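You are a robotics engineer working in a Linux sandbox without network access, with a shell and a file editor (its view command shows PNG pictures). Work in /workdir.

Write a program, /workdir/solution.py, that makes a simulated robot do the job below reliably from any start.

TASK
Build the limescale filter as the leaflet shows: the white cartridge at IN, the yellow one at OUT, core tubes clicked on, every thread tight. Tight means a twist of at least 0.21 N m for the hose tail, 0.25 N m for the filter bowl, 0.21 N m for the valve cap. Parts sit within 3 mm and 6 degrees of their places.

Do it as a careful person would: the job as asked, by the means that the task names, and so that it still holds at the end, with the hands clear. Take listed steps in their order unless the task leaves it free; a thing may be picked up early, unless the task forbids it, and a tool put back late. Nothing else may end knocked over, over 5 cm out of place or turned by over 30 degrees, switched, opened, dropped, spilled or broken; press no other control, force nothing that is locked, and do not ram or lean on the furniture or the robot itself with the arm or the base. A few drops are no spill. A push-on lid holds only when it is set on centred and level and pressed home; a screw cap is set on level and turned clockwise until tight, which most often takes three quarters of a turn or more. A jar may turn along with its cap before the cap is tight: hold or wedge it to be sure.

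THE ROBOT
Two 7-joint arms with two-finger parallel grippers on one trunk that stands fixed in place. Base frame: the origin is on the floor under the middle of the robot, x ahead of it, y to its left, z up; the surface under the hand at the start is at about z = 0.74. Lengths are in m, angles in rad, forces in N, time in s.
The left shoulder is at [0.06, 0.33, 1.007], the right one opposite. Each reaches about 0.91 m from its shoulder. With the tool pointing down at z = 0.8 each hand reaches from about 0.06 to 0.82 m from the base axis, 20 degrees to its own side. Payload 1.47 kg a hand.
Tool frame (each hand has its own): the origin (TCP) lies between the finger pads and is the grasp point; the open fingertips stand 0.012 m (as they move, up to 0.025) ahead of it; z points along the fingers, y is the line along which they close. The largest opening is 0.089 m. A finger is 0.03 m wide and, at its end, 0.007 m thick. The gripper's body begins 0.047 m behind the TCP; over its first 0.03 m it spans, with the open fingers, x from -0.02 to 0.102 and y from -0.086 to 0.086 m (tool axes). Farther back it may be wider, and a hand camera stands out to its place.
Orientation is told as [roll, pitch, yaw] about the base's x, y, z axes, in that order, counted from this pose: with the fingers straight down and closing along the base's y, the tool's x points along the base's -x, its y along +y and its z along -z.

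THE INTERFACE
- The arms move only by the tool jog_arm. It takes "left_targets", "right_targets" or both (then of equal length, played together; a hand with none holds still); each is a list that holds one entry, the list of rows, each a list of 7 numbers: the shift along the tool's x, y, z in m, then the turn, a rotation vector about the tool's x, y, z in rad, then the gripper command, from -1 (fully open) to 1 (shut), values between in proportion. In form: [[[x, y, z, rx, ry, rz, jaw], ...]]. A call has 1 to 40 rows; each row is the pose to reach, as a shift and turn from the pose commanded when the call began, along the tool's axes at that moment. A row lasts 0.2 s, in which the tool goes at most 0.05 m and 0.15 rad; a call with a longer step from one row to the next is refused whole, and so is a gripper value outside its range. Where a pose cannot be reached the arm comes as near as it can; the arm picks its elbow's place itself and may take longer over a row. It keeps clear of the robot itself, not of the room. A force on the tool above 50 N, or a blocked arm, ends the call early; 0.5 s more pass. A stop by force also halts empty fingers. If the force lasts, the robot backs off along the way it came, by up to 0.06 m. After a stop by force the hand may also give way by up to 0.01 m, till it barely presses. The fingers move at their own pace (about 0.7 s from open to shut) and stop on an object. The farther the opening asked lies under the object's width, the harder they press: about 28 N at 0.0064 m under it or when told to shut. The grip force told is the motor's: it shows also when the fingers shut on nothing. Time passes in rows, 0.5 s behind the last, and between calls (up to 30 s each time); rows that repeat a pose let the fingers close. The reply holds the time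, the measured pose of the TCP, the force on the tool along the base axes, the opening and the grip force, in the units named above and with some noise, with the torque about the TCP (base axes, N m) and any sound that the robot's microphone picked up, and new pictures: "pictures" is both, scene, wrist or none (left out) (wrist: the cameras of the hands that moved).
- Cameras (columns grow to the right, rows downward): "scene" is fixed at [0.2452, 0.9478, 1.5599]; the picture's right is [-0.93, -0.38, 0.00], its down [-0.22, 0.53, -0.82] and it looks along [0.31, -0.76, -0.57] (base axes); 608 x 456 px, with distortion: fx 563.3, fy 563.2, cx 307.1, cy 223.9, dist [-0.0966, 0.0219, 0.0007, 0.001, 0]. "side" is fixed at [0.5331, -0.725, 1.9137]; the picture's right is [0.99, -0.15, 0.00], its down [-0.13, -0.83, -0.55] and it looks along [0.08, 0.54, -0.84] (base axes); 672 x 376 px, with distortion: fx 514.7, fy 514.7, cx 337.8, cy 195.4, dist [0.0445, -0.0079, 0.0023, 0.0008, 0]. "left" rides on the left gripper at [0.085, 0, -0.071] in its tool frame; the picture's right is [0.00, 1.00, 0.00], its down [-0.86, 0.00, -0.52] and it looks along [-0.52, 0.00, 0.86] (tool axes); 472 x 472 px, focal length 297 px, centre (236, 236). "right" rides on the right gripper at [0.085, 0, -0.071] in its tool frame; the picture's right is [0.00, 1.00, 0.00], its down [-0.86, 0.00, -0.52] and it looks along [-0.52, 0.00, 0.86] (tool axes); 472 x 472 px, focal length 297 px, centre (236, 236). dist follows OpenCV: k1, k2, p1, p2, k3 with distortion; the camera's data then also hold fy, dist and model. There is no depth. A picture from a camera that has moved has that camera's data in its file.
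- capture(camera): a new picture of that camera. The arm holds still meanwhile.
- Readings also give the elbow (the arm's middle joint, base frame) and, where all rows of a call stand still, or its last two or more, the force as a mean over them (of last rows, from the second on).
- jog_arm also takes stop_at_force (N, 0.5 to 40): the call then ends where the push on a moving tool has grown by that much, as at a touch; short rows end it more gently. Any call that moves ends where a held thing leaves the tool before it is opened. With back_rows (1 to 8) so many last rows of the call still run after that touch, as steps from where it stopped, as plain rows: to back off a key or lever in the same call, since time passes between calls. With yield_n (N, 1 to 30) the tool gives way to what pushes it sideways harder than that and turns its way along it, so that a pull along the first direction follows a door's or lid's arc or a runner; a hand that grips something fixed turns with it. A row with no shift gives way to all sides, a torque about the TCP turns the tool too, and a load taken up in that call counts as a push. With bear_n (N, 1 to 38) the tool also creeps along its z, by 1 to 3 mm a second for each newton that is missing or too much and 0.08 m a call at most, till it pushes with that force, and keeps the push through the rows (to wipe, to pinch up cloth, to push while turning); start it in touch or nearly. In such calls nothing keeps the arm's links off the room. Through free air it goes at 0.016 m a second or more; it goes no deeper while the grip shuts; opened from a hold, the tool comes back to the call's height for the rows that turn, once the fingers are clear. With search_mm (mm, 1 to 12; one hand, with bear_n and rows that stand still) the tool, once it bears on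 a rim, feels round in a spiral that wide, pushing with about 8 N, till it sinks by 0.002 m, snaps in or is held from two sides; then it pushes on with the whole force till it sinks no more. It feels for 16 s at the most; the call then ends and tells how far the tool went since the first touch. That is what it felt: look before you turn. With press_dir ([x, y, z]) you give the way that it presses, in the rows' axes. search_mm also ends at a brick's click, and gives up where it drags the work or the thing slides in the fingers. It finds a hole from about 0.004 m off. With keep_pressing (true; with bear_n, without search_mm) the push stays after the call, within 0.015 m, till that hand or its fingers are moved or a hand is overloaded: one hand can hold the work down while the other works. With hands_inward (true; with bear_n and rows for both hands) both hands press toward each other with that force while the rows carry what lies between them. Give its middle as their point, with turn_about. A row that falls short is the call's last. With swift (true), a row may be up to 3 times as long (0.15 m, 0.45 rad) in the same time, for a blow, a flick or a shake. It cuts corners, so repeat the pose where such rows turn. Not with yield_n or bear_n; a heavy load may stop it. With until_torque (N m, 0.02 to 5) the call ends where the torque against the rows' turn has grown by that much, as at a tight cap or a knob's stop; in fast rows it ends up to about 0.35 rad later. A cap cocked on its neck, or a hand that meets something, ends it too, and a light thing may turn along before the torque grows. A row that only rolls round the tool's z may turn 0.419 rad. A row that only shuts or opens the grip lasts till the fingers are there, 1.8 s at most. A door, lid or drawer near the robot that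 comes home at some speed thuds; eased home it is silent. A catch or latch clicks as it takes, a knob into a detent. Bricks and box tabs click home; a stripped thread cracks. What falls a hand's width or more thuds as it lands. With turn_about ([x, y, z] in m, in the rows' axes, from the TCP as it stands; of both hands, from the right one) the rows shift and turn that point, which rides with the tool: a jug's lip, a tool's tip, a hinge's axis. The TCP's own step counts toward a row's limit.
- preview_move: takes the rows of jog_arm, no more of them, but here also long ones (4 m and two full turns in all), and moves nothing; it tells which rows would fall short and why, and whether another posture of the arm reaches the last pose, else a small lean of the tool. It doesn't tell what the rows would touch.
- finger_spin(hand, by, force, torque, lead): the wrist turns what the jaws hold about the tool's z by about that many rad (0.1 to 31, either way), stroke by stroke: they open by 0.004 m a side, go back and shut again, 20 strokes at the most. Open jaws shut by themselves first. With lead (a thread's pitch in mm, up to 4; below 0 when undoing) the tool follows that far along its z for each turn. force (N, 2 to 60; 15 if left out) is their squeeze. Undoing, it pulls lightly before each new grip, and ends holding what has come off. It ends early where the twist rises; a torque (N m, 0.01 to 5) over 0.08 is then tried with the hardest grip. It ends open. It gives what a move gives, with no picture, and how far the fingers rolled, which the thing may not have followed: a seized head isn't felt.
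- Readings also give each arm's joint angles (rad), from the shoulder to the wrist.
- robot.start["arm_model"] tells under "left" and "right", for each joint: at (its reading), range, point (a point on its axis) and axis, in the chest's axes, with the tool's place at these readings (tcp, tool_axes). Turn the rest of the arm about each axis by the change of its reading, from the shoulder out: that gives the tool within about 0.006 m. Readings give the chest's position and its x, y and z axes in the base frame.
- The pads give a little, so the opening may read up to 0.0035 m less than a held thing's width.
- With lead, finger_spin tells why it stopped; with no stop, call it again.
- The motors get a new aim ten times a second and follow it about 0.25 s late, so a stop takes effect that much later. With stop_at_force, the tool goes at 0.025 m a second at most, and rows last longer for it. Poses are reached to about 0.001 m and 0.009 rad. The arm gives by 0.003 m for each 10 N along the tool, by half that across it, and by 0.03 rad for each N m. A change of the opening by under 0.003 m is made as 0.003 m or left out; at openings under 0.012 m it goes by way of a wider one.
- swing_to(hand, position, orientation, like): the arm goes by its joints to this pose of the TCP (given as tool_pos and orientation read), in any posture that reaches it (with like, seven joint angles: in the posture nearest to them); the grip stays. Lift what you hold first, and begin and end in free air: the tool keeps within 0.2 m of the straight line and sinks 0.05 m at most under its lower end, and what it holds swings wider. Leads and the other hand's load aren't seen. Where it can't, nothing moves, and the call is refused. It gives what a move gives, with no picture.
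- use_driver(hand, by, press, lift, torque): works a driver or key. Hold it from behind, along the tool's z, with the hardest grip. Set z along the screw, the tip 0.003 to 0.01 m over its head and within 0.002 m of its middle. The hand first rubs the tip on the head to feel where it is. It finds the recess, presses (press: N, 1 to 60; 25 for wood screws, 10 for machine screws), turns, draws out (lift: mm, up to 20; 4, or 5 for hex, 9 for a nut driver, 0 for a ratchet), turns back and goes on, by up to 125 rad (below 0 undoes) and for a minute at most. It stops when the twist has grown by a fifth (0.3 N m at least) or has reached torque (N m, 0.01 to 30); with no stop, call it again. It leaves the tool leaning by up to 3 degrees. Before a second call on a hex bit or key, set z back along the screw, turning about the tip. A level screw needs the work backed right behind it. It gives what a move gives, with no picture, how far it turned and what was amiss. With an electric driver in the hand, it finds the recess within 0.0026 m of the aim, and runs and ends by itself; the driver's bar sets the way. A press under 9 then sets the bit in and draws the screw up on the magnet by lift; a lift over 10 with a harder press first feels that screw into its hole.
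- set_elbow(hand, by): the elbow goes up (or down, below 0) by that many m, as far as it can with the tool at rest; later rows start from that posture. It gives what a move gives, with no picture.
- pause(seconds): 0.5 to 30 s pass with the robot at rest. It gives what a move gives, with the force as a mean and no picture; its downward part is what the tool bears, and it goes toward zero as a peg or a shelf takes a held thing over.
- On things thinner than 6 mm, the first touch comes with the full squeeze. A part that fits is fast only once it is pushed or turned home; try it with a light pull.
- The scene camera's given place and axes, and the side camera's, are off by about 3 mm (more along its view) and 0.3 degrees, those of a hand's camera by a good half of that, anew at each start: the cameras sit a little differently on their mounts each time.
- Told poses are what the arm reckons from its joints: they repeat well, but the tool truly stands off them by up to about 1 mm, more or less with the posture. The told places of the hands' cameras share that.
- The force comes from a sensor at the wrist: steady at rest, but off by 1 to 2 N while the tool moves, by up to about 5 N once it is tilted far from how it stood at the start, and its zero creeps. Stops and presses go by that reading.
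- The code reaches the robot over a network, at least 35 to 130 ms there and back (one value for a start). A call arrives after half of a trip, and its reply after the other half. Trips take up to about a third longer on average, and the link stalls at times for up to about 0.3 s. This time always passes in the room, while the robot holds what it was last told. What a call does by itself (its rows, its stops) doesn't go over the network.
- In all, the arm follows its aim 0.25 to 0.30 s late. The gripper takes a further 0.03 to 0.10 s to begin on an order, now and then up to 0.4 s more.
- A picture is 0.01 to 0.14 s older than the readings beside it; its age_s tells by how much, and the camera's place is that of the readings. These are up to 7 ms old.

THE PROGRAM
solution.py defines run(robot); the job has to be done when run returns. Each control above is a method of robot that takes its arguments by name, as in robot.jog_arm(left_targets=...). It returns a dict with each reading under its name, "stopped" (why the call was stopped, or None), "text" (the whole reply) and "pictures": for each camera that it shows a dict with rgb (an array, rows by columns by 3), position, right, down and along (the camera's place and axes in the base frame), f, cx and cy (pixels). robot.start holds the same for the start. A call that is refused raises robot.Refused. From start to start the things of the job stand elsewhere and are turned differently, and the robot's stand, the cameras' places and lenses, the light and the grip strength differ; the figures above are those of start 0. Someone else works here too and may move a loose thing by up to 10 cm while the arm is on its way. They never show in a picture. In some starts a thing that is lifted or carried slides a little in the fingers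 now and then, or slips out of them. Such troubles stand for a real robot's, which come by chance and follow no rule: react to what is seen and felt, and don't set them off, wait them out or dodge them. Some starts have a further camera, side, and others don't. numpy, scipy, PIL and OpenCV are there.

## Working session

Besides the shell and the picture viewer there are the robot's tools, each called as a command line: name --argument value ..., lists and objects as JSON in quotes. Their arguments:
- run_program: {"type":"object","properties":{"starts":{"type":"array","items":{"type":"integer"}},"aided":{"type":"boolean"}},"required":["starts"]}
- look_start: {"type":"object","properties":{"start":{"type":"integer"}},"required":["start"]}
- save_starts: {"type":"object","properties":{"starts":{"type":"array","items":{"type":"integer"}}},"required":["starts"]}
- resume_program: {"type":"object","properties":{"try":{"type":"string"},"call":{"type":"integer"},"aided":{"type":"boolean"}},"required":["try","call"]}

Start 0 reads:
clock: 0.0
left_tool_pos: [0.4487, 0.1129, 1.0453]
left_orientation: [0.0, 0.0, 0.0]
left_contact_force: [0.0, 0.0, 0.0]
left_torque: [0.0, 0.0, 0.0]
left_finger_gap: 0.0888
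left_gripper_force: 0.1
left_joint angles: [0.476, -0.115, 0.03, 1.943, 0.003, 1.314, -2.635]
left_elbow: [0.0761, 0.3202, 1.3041]
right_tool_pos: [0.4129, -0.2097, 1.0527]
right_orientation: [0.0, -0.001, -0.001]
right_contact_force: [0.0, 0.0, 0.0]
right_torque: [0.0, 0.0, 0.0]
right_finger_gap: 0.0888
right_gripper_force: 0.0
right_joint angles: [1.388, -0.588, -0.81, 2.135, -0.417, 1.447, -2.417]
right_elbow: [0.073, -0.467, 1.2711]
chest position: [0.0001, -0.0, 1.0071]
chest axes: [[1.0, -0.0002, 0.0], [0.0002, 1.0, 0.0], [0.0, 0.0, 1.0]]
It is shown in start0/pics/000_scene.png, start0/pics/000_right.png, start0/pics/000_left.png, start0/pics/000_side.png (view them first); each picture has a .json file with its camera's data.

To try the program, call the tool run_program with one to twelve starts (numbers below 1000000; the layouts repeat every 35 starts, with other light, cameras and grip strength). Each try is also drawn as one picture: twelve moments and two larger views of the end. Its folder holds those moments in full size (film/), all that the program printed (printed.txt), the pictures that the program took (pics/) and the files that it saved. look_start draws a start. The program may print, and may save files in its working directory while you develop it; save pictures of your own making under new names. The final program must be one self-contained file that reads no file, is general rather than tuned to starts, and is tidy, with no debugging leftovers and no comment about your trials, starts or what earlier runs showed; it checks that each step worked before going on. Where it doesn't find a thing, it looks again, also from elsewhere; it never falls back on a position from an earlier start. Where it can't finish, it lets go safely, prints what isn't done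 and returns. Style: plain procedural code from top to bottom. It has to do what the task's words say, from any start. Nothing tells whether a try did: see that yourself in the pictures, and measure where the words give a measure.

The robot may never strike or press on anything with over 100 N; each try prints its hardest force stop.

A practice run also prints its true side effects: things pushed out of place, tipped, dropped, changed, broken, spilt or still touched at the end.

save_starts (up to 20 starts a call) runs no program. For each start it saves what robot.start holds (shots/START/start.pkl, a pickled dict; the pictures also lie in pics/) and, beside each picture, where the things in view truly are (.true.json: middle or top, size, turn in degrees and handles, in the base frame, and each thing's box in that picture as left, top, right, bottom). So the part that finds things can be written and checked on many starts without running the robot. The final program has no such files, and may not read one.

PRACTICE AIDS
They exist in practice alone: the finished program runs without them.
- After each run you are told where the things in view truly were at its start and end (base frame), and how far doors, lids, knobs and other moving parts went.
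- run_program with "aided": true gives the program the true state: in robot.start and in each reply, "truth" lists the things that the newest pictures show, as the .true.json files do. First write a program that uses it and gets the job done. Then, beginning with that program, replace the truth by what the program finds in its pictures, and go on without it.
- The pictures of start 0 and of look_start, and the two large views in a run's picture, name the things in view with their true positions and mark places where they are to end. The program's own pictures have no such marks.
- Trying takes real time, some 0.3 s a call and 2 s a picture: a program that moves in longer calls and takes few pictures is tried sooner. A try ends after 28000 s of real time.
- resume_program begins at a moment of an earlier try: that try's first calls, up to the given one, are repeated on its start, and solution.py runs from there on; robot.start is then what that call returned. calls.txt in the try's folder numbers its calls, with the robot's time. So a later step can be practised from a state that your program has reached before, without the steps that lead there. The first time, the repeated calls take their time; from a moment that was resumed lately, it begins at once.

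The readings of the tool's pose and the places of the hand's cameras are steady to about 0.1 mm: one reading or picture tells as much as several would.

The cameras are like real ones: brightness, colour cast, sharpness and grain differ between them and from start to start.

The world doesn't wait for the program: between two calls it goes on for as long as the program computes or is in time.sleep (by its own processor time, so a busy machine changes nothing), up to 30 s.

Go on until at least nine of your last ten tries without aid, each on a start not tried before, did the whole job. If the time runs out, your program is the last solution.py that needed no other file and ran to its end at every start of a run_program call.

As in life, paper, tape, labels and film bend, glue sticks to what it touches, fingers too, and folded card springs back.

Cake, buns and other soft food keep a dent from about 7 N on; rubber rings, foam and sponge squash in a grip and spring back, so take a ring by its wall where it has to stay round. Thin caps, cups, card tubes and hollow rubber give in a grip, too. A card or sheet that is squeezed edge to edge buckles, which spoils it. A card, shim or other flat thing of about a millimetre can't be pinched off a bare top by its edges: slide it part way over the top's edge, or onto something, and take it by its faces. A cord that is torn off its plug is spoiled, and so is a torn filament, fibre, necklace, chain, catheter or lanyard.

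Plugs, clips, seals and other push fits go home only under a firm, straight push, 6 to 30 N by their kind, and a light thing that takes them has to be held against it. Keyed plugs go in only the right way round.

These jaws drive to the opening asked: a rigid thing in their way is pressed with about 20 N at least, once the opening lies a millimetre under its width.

```bash
cd /workdir; ls -laR . | head -50; cat start0/pics/*.json; nproc; free -g; python3 -c "import cv2, scipy, numpy; print(cv2.__version__, scipy.__version__, numpy.__version__)"; pip list 2>/dev/null
```

```text
.:
total 16
drwxr-xr-x  4 agent agent 4096 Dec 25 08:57 .
drwxr-xr-x 22 root  root  4096 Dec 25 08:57 ..
drwxr-xr-x  2 agent agent 4096 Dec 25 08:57 pics
drwxr-xr-x  3 agent agent 4096 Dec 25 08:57 start0

./pics:
total 8
drwxr-xr-x 2 agent agent 4096 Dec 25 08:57 .
drwxr-xr-x 4 agent agent 4096 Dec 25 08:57 ..

./start0:
total 12
drwxr-xr-x 3 agent agent 4096 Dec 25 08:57 .
drwxr-xr-x 4 agent agent 4096 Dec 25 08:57 ..
drwxr-xr-x 2 agent agent 4096 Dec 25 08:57 pics

./start0/pics:
total 1444
drwxr-xr-x 2 agent agent   4096 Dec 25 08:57 .
drwxr-xr-x 3 agent agent   4096 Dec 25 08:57 ..
-rw-r--r-- 1 agent agent    195 Jan  1  1970 000_left.json
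-rw-r--r-- 1 agent agent 310322 Jan  1  1970 000_left.png
-rw-r--r-- 1 agent agent    195 Jan  1  1970 000_right.json
-rw-r--r-- 1 agent agent 289569 Jan  1  1970 000_right.png
-rw-r--r-- 1 agent agent    274 Jan  1  1970 000_scene.json
-rw-r--r-- 1 agent agent 451364 Jan  1  1970 000_scene.png
-rw-r--r-- 1 agent agent    276 Jan  1  1970 000_side.json
-rw-r--r-- 1 agent agent 394769 Jan  1  1970 000_side.png
{"position": [0.3644, 0.1124, 1.1154], "right": [0.0004, 1.0, -0.0021], "down": [0.8563, 0.0008, 0.5165], "along": [0.5165, -0.002, -0.8563], "f": 297.4, "cx": 236.0, "cy": 236.0, "age_s": 0.022}{"position": [0.327, -0.2098, 1.1237], "right": [0.0011, 1.0, -0.002], "down": [0.8551, 0.0001, 0.5185], "along": [0.5185, -0.0023, -0.8551], "f": 297.4, "cx": 236.0, "cy": 236.0, "age_s": 0.028}{"position": [0.2452, 0.9478, 1.5599], "right": [-0.9254, -0.3791, 0.0], "down": [-0.2159, 0.527, -0.822], "along": [0.3116, -0.7606, -0.5695], "f": 563.3, "cx": 307.1, "cy": 223.9, "fy": 563.2, "dist": [-0.0966, 0.0219, 0.0007, 0.001, 0], "model": "radial", "age_s": 0.036}{"position": [0.5331, -0.725, 1.9137], "right": [0.9886, -0.1509, 0.0], "down": [-0.1263, -0.8275, -0.5471], "along": [0.0825, 0.5408, -0.8371], "f": 514.7, "cx": 337.8, "cy": 195.4, "fy": 514.7, "dist": [0.0445, -0.0079, 0.0023, 0.0008, 0], "model": "radial", "age_s": 0.052}2
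               total        used        free      shared  buff/cache   available
Mem:               3           0           3           0           0           3
Swap:              0           0           0
4.12.0 1.16.1 2.3.5
```

View /workdir/start0/pics/000_scene.png

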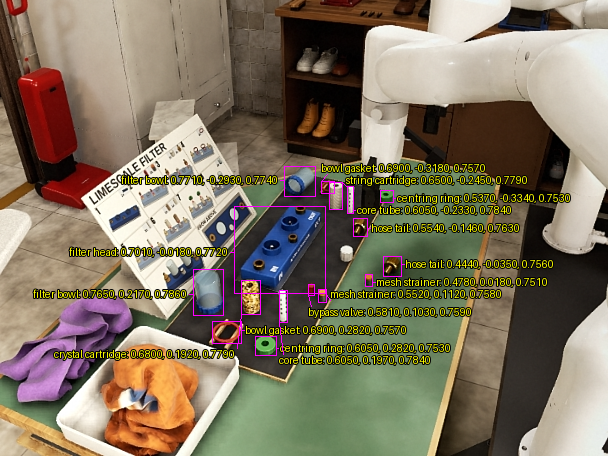

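View /workdir/start0/pics/000_right.png

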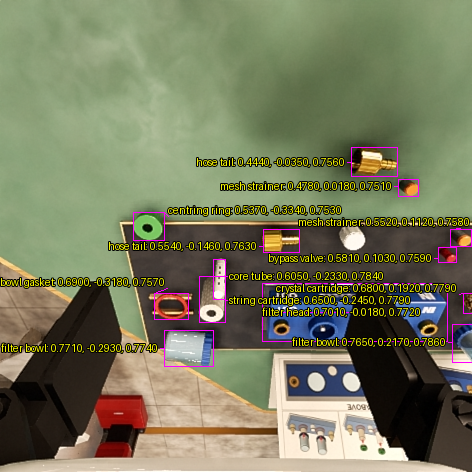

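View /workdir/start0/pics/000_left.png

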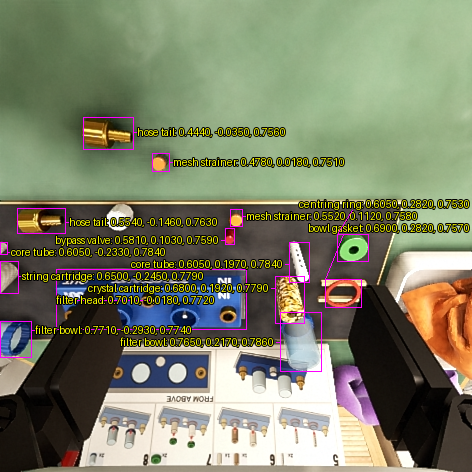

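View /workdir/start0/pics/000_side.png

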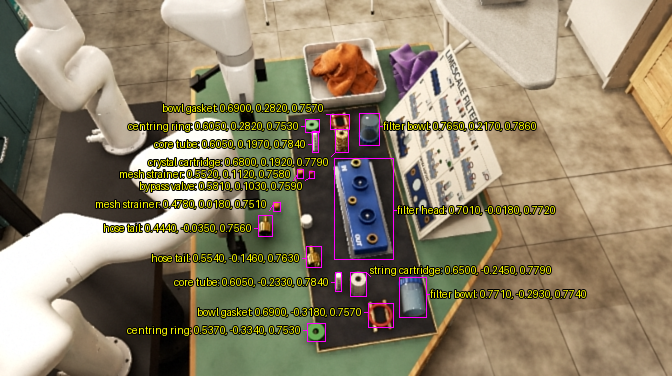

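save_starts --starts '[0,1,2,3,4,5,6,7,8,9,10,11,12,13,14,15,16,17,18,19]'

```text
shots/0: start.pkl, pics/000_scene.true.json, pics/000_right.true.json, pics/000_left.true.json, pics/000_side.true.json
shots/1: start.pkl, pics/000_scene.true.json, pics/000_right.true.json, pics/000_left.true.json, pics/000_side.true.json
shots/2: start.pkl, pics/000_scene.true.json, pics/000_right.true.json, pics/000_left.true.json, pics/000_side.true.json
shots/3: start.pkl, pics/000_scene.true.json, pics/000_right.true.json, pics/000_left.true.json, pics/000_side.true.json
shots/4: start.pkl, pics/000_scene.true.json, pics/000_right.true.json, pics/000_left.true.json, pics/000_side.true.json
shots/5: start.pkl, pics/000_scene.true.json, pics/000_right.true.json, pics/000_left.true.json, pics/000_side.true.json
shots/6: start.pkl, pics/000_scene.true.json, pics/000_right.true.json, pics/000_left.true.json, pics/000_side.true.json
shots/7: start.pkl, pics/000_scene.true.json, pics/000_right.true.json, pics/000_left.true.json, pics/000_side.true.json
shots/8: start.pkl, pics/000_scene.true.json, pics/000_right.true.json, pics/000_left.true.json, pics/000_side.true.json
shots/9: start.pkl, pics/000_scene.true.json, pics/000_right.true.json, pics/000_left.true.json, pics/000_side.true.json
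shots/10: start.pkl, pics/000_scene.true.json, pics/000_right.true.json, pics/000_left.true.json, pics/000_side.true.json
shots/11: start.pkl, pics/000_scene.true.json, pics/000_right.true.json, pics/000_left.true.json, pics/000_side.true.json
shots/12: start.pkl, pics/000_scene.true.json, pics/000_right.true.json, pics/000_left.true.json, pics/000_side.true.json
shots/13: start.pkl, pics/000_scene.true.json, pics/000_right.true.json, pics/000_left.true.json, pics/000_side.true.json
shots/14: start.pkl, pics/000_scene.true.json, pics/000_right.true.json, pics/000_left.true.json, pics/000_side.true.json
shots/15: start.pkl, pics/000_scene.true.json, pics/000_right.true.json, pics/000_left.true.json, pics/000_side.true.json
shots/16: start.pkl, pics/000_scene.true.json, pics/000_right.true.json, pics/000_left.true.json, pics/000_side.true.json
shots/17: start.pkl, pics/000_scene.true.json, pics/000_right.true.json, pics/000_left.true.json, pics/000_side.true.json
shots/18: start.pkl, pics/000_scene.true.json, pics/000_right.true.json, pics/000_left.true.json, pics/000_side.true.json
shots/19: start.pkl, pics/000_scene.true.json, pics/000_right.true.json, pics/000_left.true.json, pics/000_side.true.json
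```

save_starts --starts '[20,21,22,23,24,25,26,27,28,29,30,31,32,33,34]'

```text
shots/20: start.pkl, pics/000_scene.true.json, pics/000_right.true.json, pics/000_left.true.json, pics/000_side.true.json
shots/21: start.pkl, pics/000_scene.true.json, pics/000_right.true.json, pics/000_left.true.json, pics/000_side.true.json
shots/22: start.pkl, pics/000_scene.true.json, pics/000_right.true.json, pics/000_left.true.json, pics/000_side.true.json
shots/23: start.pkl, pics/000_scene.true.json, pics/000_right.true.json, pics/000_left.true.json, pics/000_side.true.json
shots/24: start.pkl, pics/000_scene.true.json, pics/000_right.true.json, pics/000_left.true.json, pics/000_side.true.json
shots/25: start.pkl, pics/000_scene.true.json, pics/000_right.true.json, pics/000_left.true.json, pics/000_side.true.json
shots/26: start.pkl, pics/000_scene.true.json, pics/000_right.true.json, pics/000_left.true.json, pics/000_side.true.json
shots/27: start.pkl, pics/000_scene.true.json, pics/000_right.true.json, pics/000_left.true.json, pics/000_side.true.json
shots/28: start.pkl, pics/000_scene.true.json, pics/000_right.true.json, pics/000_left.true.json, pics/000_side.true.json
shots/29: start.pkl, pics/000_scene.true.json, pics/000_right.true.json, pics/000_left.true.json, pics/000_side.true.json
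shots/30: start.pkl, pics/000_scene.true.json, pics/000_right.true.json, pics/000_left.true.json, pics/000_side.true.json
shots/31: start.pkl, pics/000_scene.true.json, pics/000_right.true.json, pics/000_left.true.json, pics/000_side.true.json
shots/32: start.pkl, pics/000_scene.true.json, pics/000_right.true.json, pics/000_left.true.json, pics/000_side.true.json
shots/33: start.pkl, pics/000_scene.true.json, pics/000_right.true.json, pics/000_left.true.json, pics/000_side.true.json
shots/34: start.pkl, pics/000_scene.true.json, pics/000_right.true.json, pics/000_left.true.json, pics/000_side.true.json
```

```bash
cd /workdir; ls shots/0 shots/0/pics; cat shots/0/pics/000_side.true.json; python3 -c "
import pickle
d=pickle.load(open('shots/0/start.pkl','rb'))
for k,v in d.items():
    if k=='pictures':
        for c,p in v.items(): print(c,{a:(b if a!='rgb' else b.shape) for a,b in p.items()})
    else: print(k,':',v)
"
```

```text
shots/0:
pics
start.pkl

shots/0/pics:
000_left.json
000_left.png
000_left.true.json
000_right.json
000_right.png
000_right.true.json
000_scene.json
000_scene.png
000_scene.true.json
000_side.json
000_side.png
000_side.true.json
{"time_s": 0.0, "things": [{"name": "filter head", "centre": [0.701, -0.018, 0.772], "size": [0.29, 0.108, 0.05], "yaw": -90.0, "tilt": 0, "foot_top_z": [0.747, 0.797], "box": [334, 158, 393, 259]}, {"name": "mesh strainer", "centre": [0.552, 0.112, 0.758], "size": [0.016, 0.016, 0.023], "yaw": 85.0, "tilt": 0, "foot_top_z": [0.747, 0.77], "box": [297, 169, 303, 178]}, {"name": "bowl gasket", "centre": [0.69, 0.282, 0.757], "size": [0.056, 0.056, 0.004], "yaw": -90.0, "tilt": 0, "foot_top_z": [0.755, 0.759], "box": [330, 114, 349, 129]}, {"name": "string cartridge", "centre": [0.65, -0.245, 0.779], "size": [0.035, 0.035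, 0.064], "yaw": 117.0, "tilt": 0, "foot_top_z": [0.747, 0.811], "box": [350, 272, 366, 296]}, {"name": "centring ring", "centre": [0.605, 0.282, 0.753], "size": [0.04, 0.04, 0.012], "yaw": -90.0, "tilt": 0, "foot_top_z": [0.747, 0.759], "box": [305, 119, 319, 132]}, {"name": "mesh strainer", "centre": [0.478, 0.018, 0.751], "size": [0.016, 0.016, 0.023], "yaw": 45.0, "tilt": 0, "foot_top_z": [0.74, 0.763], "box": [273, 202, 280, 211]}, {"name": "bowl gasket", "centre": [0.69, -0.318, 0.757], "size": [0.056, 0.056, 0.004], "yaw": -90.0, "tilt": 0, "foot_top_z": [0.755, 0.759], "box": [368, 303, 393, 327]}, {"name": "crystal cartridge", "centre": [0.68, 0.192, 0.779], "size": [0.035, 0.035, 0.064], "yaw": -90.0, "tilt": 0, "foot_top_z": [0.747, 0.811], "box": [335, 129, 348, 152]}, {"name": "centring ring", "centre": [0.537, -0.334, 0.753], "size": [0.04, 0.04, 0.012], "yaw": -35.0, "tilt": 0, "foot_top_z": [0.747, 0.759], "box": [307, 323, 325, 341]}, {"name": "bypass valve", "centre": [0.581, 0.103, 0.759], "size": [0.012, 0.012, 0.024], "yaw": -35.0, "tilt": 0, "foot_top_z": [0.747, 0.771], "box": [309, 171, 314, 178]}, {"name": "hose tail", "centre": [0.444, -0.035, 0.756], "size": [0.032, 0.032, 0.049], "yaw": 83.0, "tilt": 90, "foot_top_z": [0.74, 0.772], "box": [258, 215, 272, 236]}, {"name": "core tube", "centre": [0.605, 0.197, 0.784], "size": [0.014, 0.014, 0.075], "yaw": -90.0, "tilt": 0, "foot_top_z": [0.747, 0.822], "box": [312, 131, 318, 152]}, {"name": "filter bowl", "centre": [0.765, 0.217, 0.786], "size": [0.055, 0.055, 0.079], "yaw": -90.0, "tilt": 0, "foot_top_z": [0.747, 0.826], "box": [359, 113, 379, 145]}, {"name": "hose tail", "centre": [0.554, -0.146, 0.763], "size": [0.032, 0.032, 0.049], "yaw": 91.0, "tilt": 90, "foot_top_z": [0.747, 0.779], "box":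 [306, 246, 321, 267]}, {"name": "core tube", "centre": [0.605, -0.233, 0.784], "size": [0.014, 0.014, 0.075], "yaw": -90.0, "tilt": 0, "foot_top_z": [0.747, 0.822], "box": [335, 272, 341, 291]}, {"name": "filter bowl", "centre": [0.771, -0.293, 0.774], "size": [0.055, 0.055, 0.079], "yaw": -97.0, "tilt": 91, "foot_top_z": [0.745, 0.802], "box": [399, 277, 426, 317]}]}stopped : None
text : clock: 0.0
left_tool_pos: [0.4487, 0.1129, 1.0453]
left_orientation: [0.0, 0.0, 0.0]
left_contact_force: [0.0, 0.0, 0.0]
left_torque: [0.0, 0.0, 0.0]
left_finger_gap: 0.0888
left_gripper_force: 0.1
left_joint angles: [0.476, -0.115, 0.03, 1.943, 0.003, 1.314, -2.635]
left_elbow: [0.0761, 0.3202, 1.3041]
right_tool_pos: [0.4129, -0.2097, 1.0527]
right_orientation: [0.0, -0.001, -0.001]
right_contact_force: [0.0, 0.0, 0.0]
right_torque: [0.0, 0.0, 0.0]
right_finger_gap: 0.0888
right_gripper_force: 0.0
right_joint angles: [1.388, -0.588, -0.81, 2.135, -0.417, 1.447, -2.417]
right_elbow: [0.073, -0.467, 1.2711]
chest position: [0.0001, -0.0, 1.0071]
chest axes: [[1.0, -0.0002, 0.0], [0.0002, 1.0, 0.0], [0.0, 0.0, 1.0]]
clock : 0.0
left_tool_pos : [0.4487, 0.1129, 1.0453]
left_orientation : [0.0, 0.0, 0.0]
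left_contact_force : [0.0, 0.0, 0.0]
left_torque : [0.0, 0.0, 0.0]
left_finger_gap : 0.0888
left_gripper_force : 0.1
left_joint angles : [0.476, -0.115, 0.03, 1.943, 0.003, 1.314, -2.635]
left_elbow : [0.0761, 0.3202, 1.3041]
right_tool_pos : [0.4129, -0.2097, 1.0527]
right_orientation : [0.0, -0.001, -0.001]
right_contact_force : [0.0, 0.0, 0.0]
right_torque : [0.0, 0.0, 0.0]
right_finger_gap : 0.0888
right_gripper_force : 0.0
right_joint angles : [1.388, -0.588, -0.81, 2.135, -0.417, 1.447, -2.417]
right_elbow : [0.073, -0.467, 1.2711]
chest position : [0.0001, -0.0, 1.0071]
chest axes : [[1.0, -0.0002, 0.0], [0.0002, 1.0, 0.0], [0.0, 0.0, 1.0]]
scene {'position': array([0.2452, 0.9478, 1.5599]), 'right': array([-0.9254, -0.3791,  0.    ]), 'down': array([-0.2159,  0.527 , -0.822 ]), 'along': array([ 0.3116, -0.7606, -0.5695]), 'f': 563.3, 'cx': 307.1, 'cy': 223.9, 'fy': 563.2, 'dist': array([-0.0966,  0.0219,  0.0007,  0.001 ,  0.    ]), 'model': 'radial', 'age_s': 0.036, 'rgb': (456, 608, 3)}
right {'position': array([ 0.327 , -0.2098,  1.1237]), 'right': array([ 0.0011,  1.    , -0.002 ]), 'down': array([8.551e-01, 1.000e-04, 5.185e-01]), 'along': array([ 0.5185, -0.0023, -0.8551]), 'f': 297.4, 'cx': 236.0, 'cy': 236.0, 'age_s': 0.028, 'rgb': (472, 472, 3)}
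left {'position': array([0.3644, 0.1124, 1.1154]), 'right': array([ 4.0e-04,  1.0e+00, -2.1e-03]), 'down': array([8.563e-01, 8.000e-04, 5.165e-01]), 'along': array([ 0.5165, -0.002 , -0.8563]), 'f': 297.4, 'cx': 236.0, 'cy': 236.0, 'age_s': 0.022, 'rgb': (472, 472, 3)}
side {'position': array([ 0.5331, -0.725 ,  1.9137]), 'right': array([ 0.9886, -0.1509,  0.    ]), 'down': array([-0.1263, -0.8275, -0.5471]), 'along': array([ 0.0825,  0.5408, -0.8371]), 'f': 514.7, 'cx': 337.8, 'cy': 195.4, 'fy': 514.7, 'dist': array([ 0.0445, -0.0079,  0.0023,  0.0008,  0.    ]), 'model': 'radial', 'age_s': 0.052, 'rgb': (376, 672, 3)}
arm_model : {'left': {'at': [0.47735, -0.11554, 0.03019, 1.94308, 0.00332, 1.31458, -2.63545], 'range': [[-3.05433, 3.05433], [-2.02458, 2.05949], [-3.05433, 3.05433], [-0.05236, 3.15905], [-3.05433, 3.05433], [-1.65806, 3.10669], [-3.05433, 3.05433]], 'point': [[0.06, 0.33, 0.0], [0.06, 0.33, 0.0], [0.03, 0.3455, 0.291], [0.0756, 0.3202, 0.2971], [0.3823, 0.1497, 0.2851], [0.3823, 0.1497, 0.2851], [0.4488, 0.1129, 0.188]], 'axis': [[0.0, 0.0, -1.0], [0.4594, 0.8882, 0.0], [0.1024, -0.0529, -0.9933], [0.4859, 0.874, 0.0035], [-0.8458, 0.4692, 0.254], [0.4851, 0.8744, 0.0003], [0.0004, -0.0006, 1.0]], 'slides': [False, False, False, False, False, False, False], 'tcp': [0.4487, 0.113, 0.0382], 'tool_axes': [[-1.0, 0.0004, 0.0004], [0.0004, 1.0, 0.0006], [-0.0004, 0.0006, -1.0]]}, 'right': {'at': [1.38701, -0.58748, -0.81053, 2.13506, -0.41748, 1.44618, -2.41798], 'range': [[-3.05433, 3.05433], [-2.02458, 2.05949], [-3.05433, 3.05433], [-0.05236, 3.15905], [-3.05433, 3.05433], [-1.65806, 3.10669], [-3.05433, 3.05433]], 'point': [[0.06, -0.33, 0.0], [0.06, -0.33, 0.0], [0.0303, -0.4897, 0.2439], [0.0732, -0.467, 0.2639], [0.3555, -0.2601, 0.2923], [0.3555, -0.2601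, 0.2923], [0.4128, -0.2098, 0.1955]], 'axis': [[0.0, 0.0, 1.0], [-0.9832, 0.1827, 0.0], [-0.1013, -0.5449, 0.8324], [-0.5673, 0.7189, 0.4016], [0.7447, 0.6561, -0.1224], [-0.6611, 0.7503, -0.0009], [0.002, 0.0006, -1.0]], 'slides': [False, False, False, False, False, False, False], 'tcp': [0.4131, -0.2097, 0.0457], 'tool_axes': [[-1.0, 0.0013, -0.002], [0.0013, 1.0, 0.0006], [0.002, 0.0006, -1.0]]}}
```

```bash
cd /workdir; cat > truth_all.py <<'E'
import json,glob,sys
def truth(s):
    T={}
    for f in glob.glob(f'shots/{s}/pics/*.true.json'):
        for t in json.load(open(f))['things']:
            T[(t['name'],tuple(t['centre']))]=t
    return sorted(T.values(),key=lambda t:(t['name'],t['centre'][1]))
if __name__=='__main__':
  for s in map(int,sys.argv[1:]):
    print('--',s, [f.split('_')[-1] for f in glob.glob(f'shots/{s}/pics/*.png')])
    for t in truth(s):
        print('  ',t['name'],t['centre'],t['size'],t['yaw'],t['tilt'],t['foot_top_z'],{k:v for k,v in t.items() if k not in('name','centre','size','yaw','tilt','foot_top_z','box')} or '')
E
python3 truth_all.py 0 1 2 3 4 5; python3 -c "
from PIL import Image
for c in ['left','right','scene','side']:
    im=Image.open(f'shots/0/pics/000_{c}.png'); im.resize((im.width*2,im.height*2),Image.LANCZOS).save(f'pics/s0_{c}.png')
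"
```

```text
-- 0 ['scene.png', 'left.png', 'right.png', 'side.png']
   bowl gasket [0.69, -0.318, 0.757] [0.056, 0.056, 0.004] -90.0 0 [0.755, 0.759] 
   bowl gasket [0.69, 0.282, 0.757] [0.056, 0.056, 0.004] -90.0 0 [0.755, 0.759] 
   bypass valve [0.581, 0.103, 0.759] [0.012, 0.012, 0.024] -35.0 0 [0.747, 0.771] 
   centring ring [0.537, -0.334, 0.753] [0.04, 0.04, 0.012] -35.0 0 [0.747, 0.759] 
   centring ring [0.605, 0.282, 0.753] [0.04, 0.04, 0.012] -90.0 0 [0.747, 0.759] 
   core tube [0.605, -0.233, 0.784] [0.014, 0.014, 0.075] -90.0 0 [0.747, 0.822] 
   core tube [0.605, 0.197, 0.784] [0.014, 0.014, 0.075] -90.0 0 [0.747, 0.822] 
   crystal cartridge [0.68, 0.192, 0.779] [0.035, 0.035, 0.064] -90.0 0 [0.747, 0.811] 
   filter bowl [0.771, -0.293, 0.774] [0.055, 0.055, 0.079] -97.0 91 [0.745, 0.802] 
   filter bowl [0.765, 0.217, 0.786] [0.055, 0.055, 0.079] -90.0 0 [0.747, 0.826] 
   filter head [0.701, -0.018, 0.772] [0.29, 0.108, 0.05] -90.0 0 [0.747, 0.797] 
   hose tail [0.554, -0.146, 0.763] [0.032, 0.032, 0.049] 91.0 90 [0.747, 0.779] 
   hose tail [0.444, -0.035, 0.756] [0.032, 0.032, 0.049] 83.0 90 [0.74, 0.772] 
   mesh strainer [0.478, 0.018, 0.751] [0.016, 0.016, 0.023] 45.0 0 [0.74, 0.763] 
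   mesh strainer [0.552, 0.112, 0.758] [0.016, 0.016, 0.023] 85.0 0 [0.747, 0.77] 
   string cartridge [0.65, -0.245, 0.779] [0.035, 0.035, 0.064] 117.0 0 [0.747, 0.811] 
-- 1 ['scene.png', 'left.png', 'right.png', 'side.png']
   bowl gasket [0.64, -0.218, 0.757] [0.056, 0.056, 0.004] -90.0 0 [0.755, 0.759] 
   bowl gasket [0.64, 0.382, 0.757] [0.056, 0.056, 0.004] -90.0 0 [0.755, 0.759] 
   bypass valve [0.49, 0.159, 0.759] [0.012, 0.012, 0.024] -164.0 0 [0.747, 0.771] 
   centring ring [0.51, -0.233, 0.753] [0.04, 0.04, 0.012] 9.0 0 [0.747, 0.759] 
   centring ring [0.513, 0.368, 0.753] [0.04, 0.04, 0.012] -108.0 0 [0.747, 0.759] 
   core tube [0.555, -0.133, 0.784] [0.014, 0.014, 0.075] -90.0 0 [0.747, 0.822] 
   core tube [0.555, 0.297, 0.784] [0.014, 0.014, 0.075] -90.0 0 [0.747, 0.822] 
   crystal cartridge [0.646, 0.289, 0.779] [0.035, 0.035, 0.064] -177.0 0 [0.747, 0.811] 
   filter bowl [0.724, -0.225, 0.774] [0.055, 0.055, 0.079] 148.0 91 [0.745, 0.802] 
   filter bowl [0.715, 0.317, 0.786] [0.055, 0.055, 0.079] -90.0 0 [0.747, 0.826] 
   filter head [0.687, 0.087, 0.772] [0.29, 0.108, 0.05] -91.0 0 [0.747, 0.797] 
   hose tail [0.511, -0.071, 0.763] [0.032, 0.032, 0.049] -150.0 90 [0.747, 0.779] 
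   hose tail [0.396, 0.118, 0.756] [0.032, 0.032, 0.049] 170.0 90 [0.74, 0.772] 
   mesh strainer [0.489, -0.01, 0.758] [0.016, 0.016, 0.023] 32.0 0 [0.747, 0.77] 
   mesh strainer [0.384, 0.034, 0.751] [0.016, 0.016, 0.023] 77.0 0 [0.74, 0.763] 
   string cartridge [0.704, -0.137, 0.779] [0.035, 0.035, 0.064] -2.0 0 [0.747, 0.811] 
-- 2 ['scene.png', 'left.png', 'right.png', 'side.png']
   bowl gasket [0.64, -0.318, 0.757] [0.056, 0.056, 0.004] -90.0 0 [0.755, 0.759] 
   bowl gasket [0.64, 0.282, 0.757] [0.056, 0.056, 0.004] -90.0 0 [0.755, 0.759] 
   bypass valve [0.427, -0.025, 0.752] [0.012, 0.012, 0.024] -127.0 0 [0.74, 0.764] 
   centring ring [0.502, -0.306, 0.753] [0.04, 0.04, 0.012] 153.0 0 [0.747, 0.759] 
   centring ring [0.558, 0.254, 0.753] [0.04, 0.04, 0.012] 170.0 0 [0.747, 0.759] 
   core tube [0.555, -0.233, 0.784] [0.014, 0.014, 0.075] -90.0 0 [0.747, 0.822] 
   core tube [0.555, 0.197, 0.784] [0.014, 0.014, 0.075] -90.0 0 [0.747, 0.822] 
   crystal cartridge [0.63, 0.192, 0.779] [0.035, 0.035, 0.064] -90.0 0 [0.747, 0.811] 
   filter bowl [0.778, -0.284, 0.771] [0.055, 0.055, 0.079] 45.0 98 [0.738, 0.803] 
   filter bowl [0.715, 0.217, 0.786] [0.055, 0.055, 0.079] -90.0 0 [0.747, 0.826] 
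   filter head [0.651, -0.018, 0.772] [0.29, 0.108, 0.05] -90.0 0 [0.747, 0.797] 
   hose tail [0.491, -0.24, 0.763] [0.032, 0.032, 0.049] -145.0 90 [0.747, 0.779] 
   hose tail [0.54, 0.122, 0.771] [0.032, 0.032, 0.049] -90.0 0 [0.747, 0.796] 
   mesh strainer [0.407, 0.017, 0.751] [0.016, 0.016, 0.023] 126.0 0 [0.74, 0.763] 
   mesh strainer [0.519, 0.079, 0.758] [0.016, 0.016, 0.023] 77.0 0 [0.747, 0.77] 
   string cartridge [0.633, -0.25, 0.779] [0.035, 0.035, 0.064] 141.0 0 [0.747, 0.811] 
-- 3 ['scene.png', 'left.png', 'right.png', 'side.png']
   bowl gasket [0.64, -0.318, 0.757] [0.056, 0.056, 0.004] -90.0 0 [0.755, 0.759] 
   bowl gasket [0.64, 0.282, 0.757] [0.056, 0.056, 0.004] -90.0 0 [0.755, 0.759] 
   bypass valve [0.495, 0.042, 0.759] [0.012, 0.012, 0.024] -23.0 0 [0.747, 0.771] 
   centring ring [0.434, -0.326, 0.746] [0.04, 0.04, 0.012] -35.0 0 [0.74, 0.752] 
   centring ring [0.476, 0.278, 0.751] [0.04, 0.04, 0.012] 118.0 14 [0.738, 0.763] 
   core tube [0.555, -0.233, 0.784] [0.014, 0.014, 0.075] -90.0 0 [0.747, 0.822] 
   core tube [0.555, 0.197, 0.784] [0.014, 0.014, 0.075] -90.0 0 [0.747, 0.822] 
   crystal cartridge [0.634, 0.169, 0.779] [0.035, 0.035, 0.064] -113.0 0 [0.747, 0.811] 
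   filter bowl [0.776, -0.243, 0.771] [0.055, 0.055, 0.079] 49.0 84 [0.74, 0.803] 
   filter bowl [0.715, 0.217, 0.786] [0.055, 0.055, 0.079] -90.0 0 [0.747, 0.826] 
   filter head [0.651, -0.018, 0.772] [0.29, 0.108, 0.05] -90.0 0 [0.747, 0.797] 
   hose tail [0.519, -0.132, 0.763] [0.032, 0.032, 0.049] 25.0 90 [0.747, 0.779] 
   hose tail [0.497, 0.081, 0.762] [0.032, 0.032, 0.049] -12.0 110 [0.738, 0.785] 
   mesh strainer [0.531, -0.006, 0.758] [0.016, 0.016, 0.023] 91.0 0 [0.747, 0.77] 
   mesh strainer [0.541, 0.093, 0.758] [0.016, 0.016, 0.023] 4.0 0 [0.747, 0.77] 
   string cartridge [0.612, -0.242, 0.779] [0.035, 0.035, 0.064] -178.0 0 [0.747, 0.811] 
-- 4 ['scene.png', 'left.png', 'right.png', 'side.png']
   bowl gasket [0.69, -0.268, 0.757] [0.056, 0.056, 0.004] -90.0 0 [0.755, 0.759] 
   bowl gasket [0.69, 0.332, 0.757] [0.056, 0.056, 0.004] -90.0 0 [0.755, 0.759] 
   bypass valve [0.521, -0.056, 0.746] [0.012, 0.012, 0.024] -87.0 90 [0.738, 0.754] 
   centring ring [0.546, -0.294, 0.753] [0.04, 0.04, 0.012] 81.0 0 [0.747, 0.759] 
   centring ring [0.526, 0.3, 0.751] [0.04, 0.04, 0.012] 143.0 14 [0.738, 0.764] 
   core tube [0.605, -0.183, 0.784] [0.014, 0.014, 0.075] -90.0 0 [0.747, 0.822] 
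   core tube [0.605, 0.247, 0.784] [0.014, 0.014, 0.075] -90.0 0 [0.747, 0.822] 
   crystal cartridge [0.703, 0.267, 0.779] [0.035, 0.035, 0.064] 71.0 0 [0.747, 0.811] 
   filter bowl [0.796, -0.217, 0.773] [0.055, 0.055, 0.079] -99.0 92 [0.74, 0.807] 
   filter bowl [0.765, 0.267, 0.786] [0.055, 0.055, 0.079] -90.0 0 [0.747, 0.826] 
   filter head [0.701, 0.032, 0.772] [0.29, 0.108, 0.05] -90.0 0 [0.747, 0.797] 
   hose tail [0.529, -0.102, 0.755] [0.032, 0.032, 0.049] -100.0 90 [0.736, 0.775] 
   hose tail [0.591, 0.108, 0.763] [0.032, 0.032, 0.049] 14.0 90 [0.743, 0.783] 
   mesh strainer [0.428, 0.053, 0.751] [0.016, 0.016, 0.023] 41.0 0 [0.74, 0.763] 
   mesh strainer [0.496, 0.102, 0.751] [0.016, 0.016, 0.023] -73.0 0 [0.74, 0.763] 
   string cartridge [0.657, -0.183, 0.779] [0.035, 0.035, 0.064] -124.0 0 [0.747, 0.811] 
-- 5 ['scene.png', 'left.png', 'right.png', 'side.png']
   bowl gasket [0.64, -0.218, 0.757] [0.056, 0.056, 0.004] -90.0 0 [0.755, 0.759] 
   bowl gasket [0.64, 0.382, 0.757] [0.056, 0.056, 0.004] -90.0 0 [0.755, 0.759] 
   bypass valve [0.541, 0.035, 0.759] [0.012, 0.012, 0.024] -15.0 0 [0.747, 0.771] 
   centring ring [0.558, -0.259, 0.753] [0.04, 0.04, 0.012] 31.0 0 [0.747, 0.759] 
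   centring ring [0.525, 0.361, 0.753] [0.04, 0.04, 0.012] -55.0 0 [0.747, 0.759] 
   core tube [0.555, -0.133, 0.784] [0.014, 0.014, 0.075] -90.0 0 [0.747, 0.822] 
   core tube [0.555, 0.297, 0.784] [0.014, 0.014, 0.075] -90.0 0 [0.747, 0.822] 
   crystal cartridge [0.636, 0.308, 0.779] [0.035, 0.035, 0.064] 151.0 0 [0.747, 0.811] 
   filter bowl [0.725, -0.174, 0.774] [0.055, 0.055, 0.079] -104.0 91 [0.745, 0.802] 
   filter bowl [0.717, 0.278, 0.774] [0.055, 0.055, 0.079] -170.0 91 [0.745, 0.802] 
   filter head [0.663, 0.071, 0.772] [0.29, 0.108, 0.05] -95.0 0 [0.747, 0.797] 
   hose tail [0.425, -0.07, 0.755] [0.032, 0.032, 0.049] 53.0 110 [0.725, 0.784] 
   hose tail [0.434, 0.217, 0.756] [0.032, 0.032, 0.049] 36.0 90 [0.74, 0.772] 
   mesh strainer [0.492, 0.017, 0.758] [0.016, 0.016, 0.023] 114.0 0 [0.747, 0.77] 
   mesh strainer [0.496, 0.055, 0.758] [0.016, 0.016, 0.023] -113.0 0 [0.747, 0.77] 
   string cartridge [0.63, -0.128, 0.779] [0.035, 0.035, 0.064] -90.0 0 [0.747, 0.811] 
```

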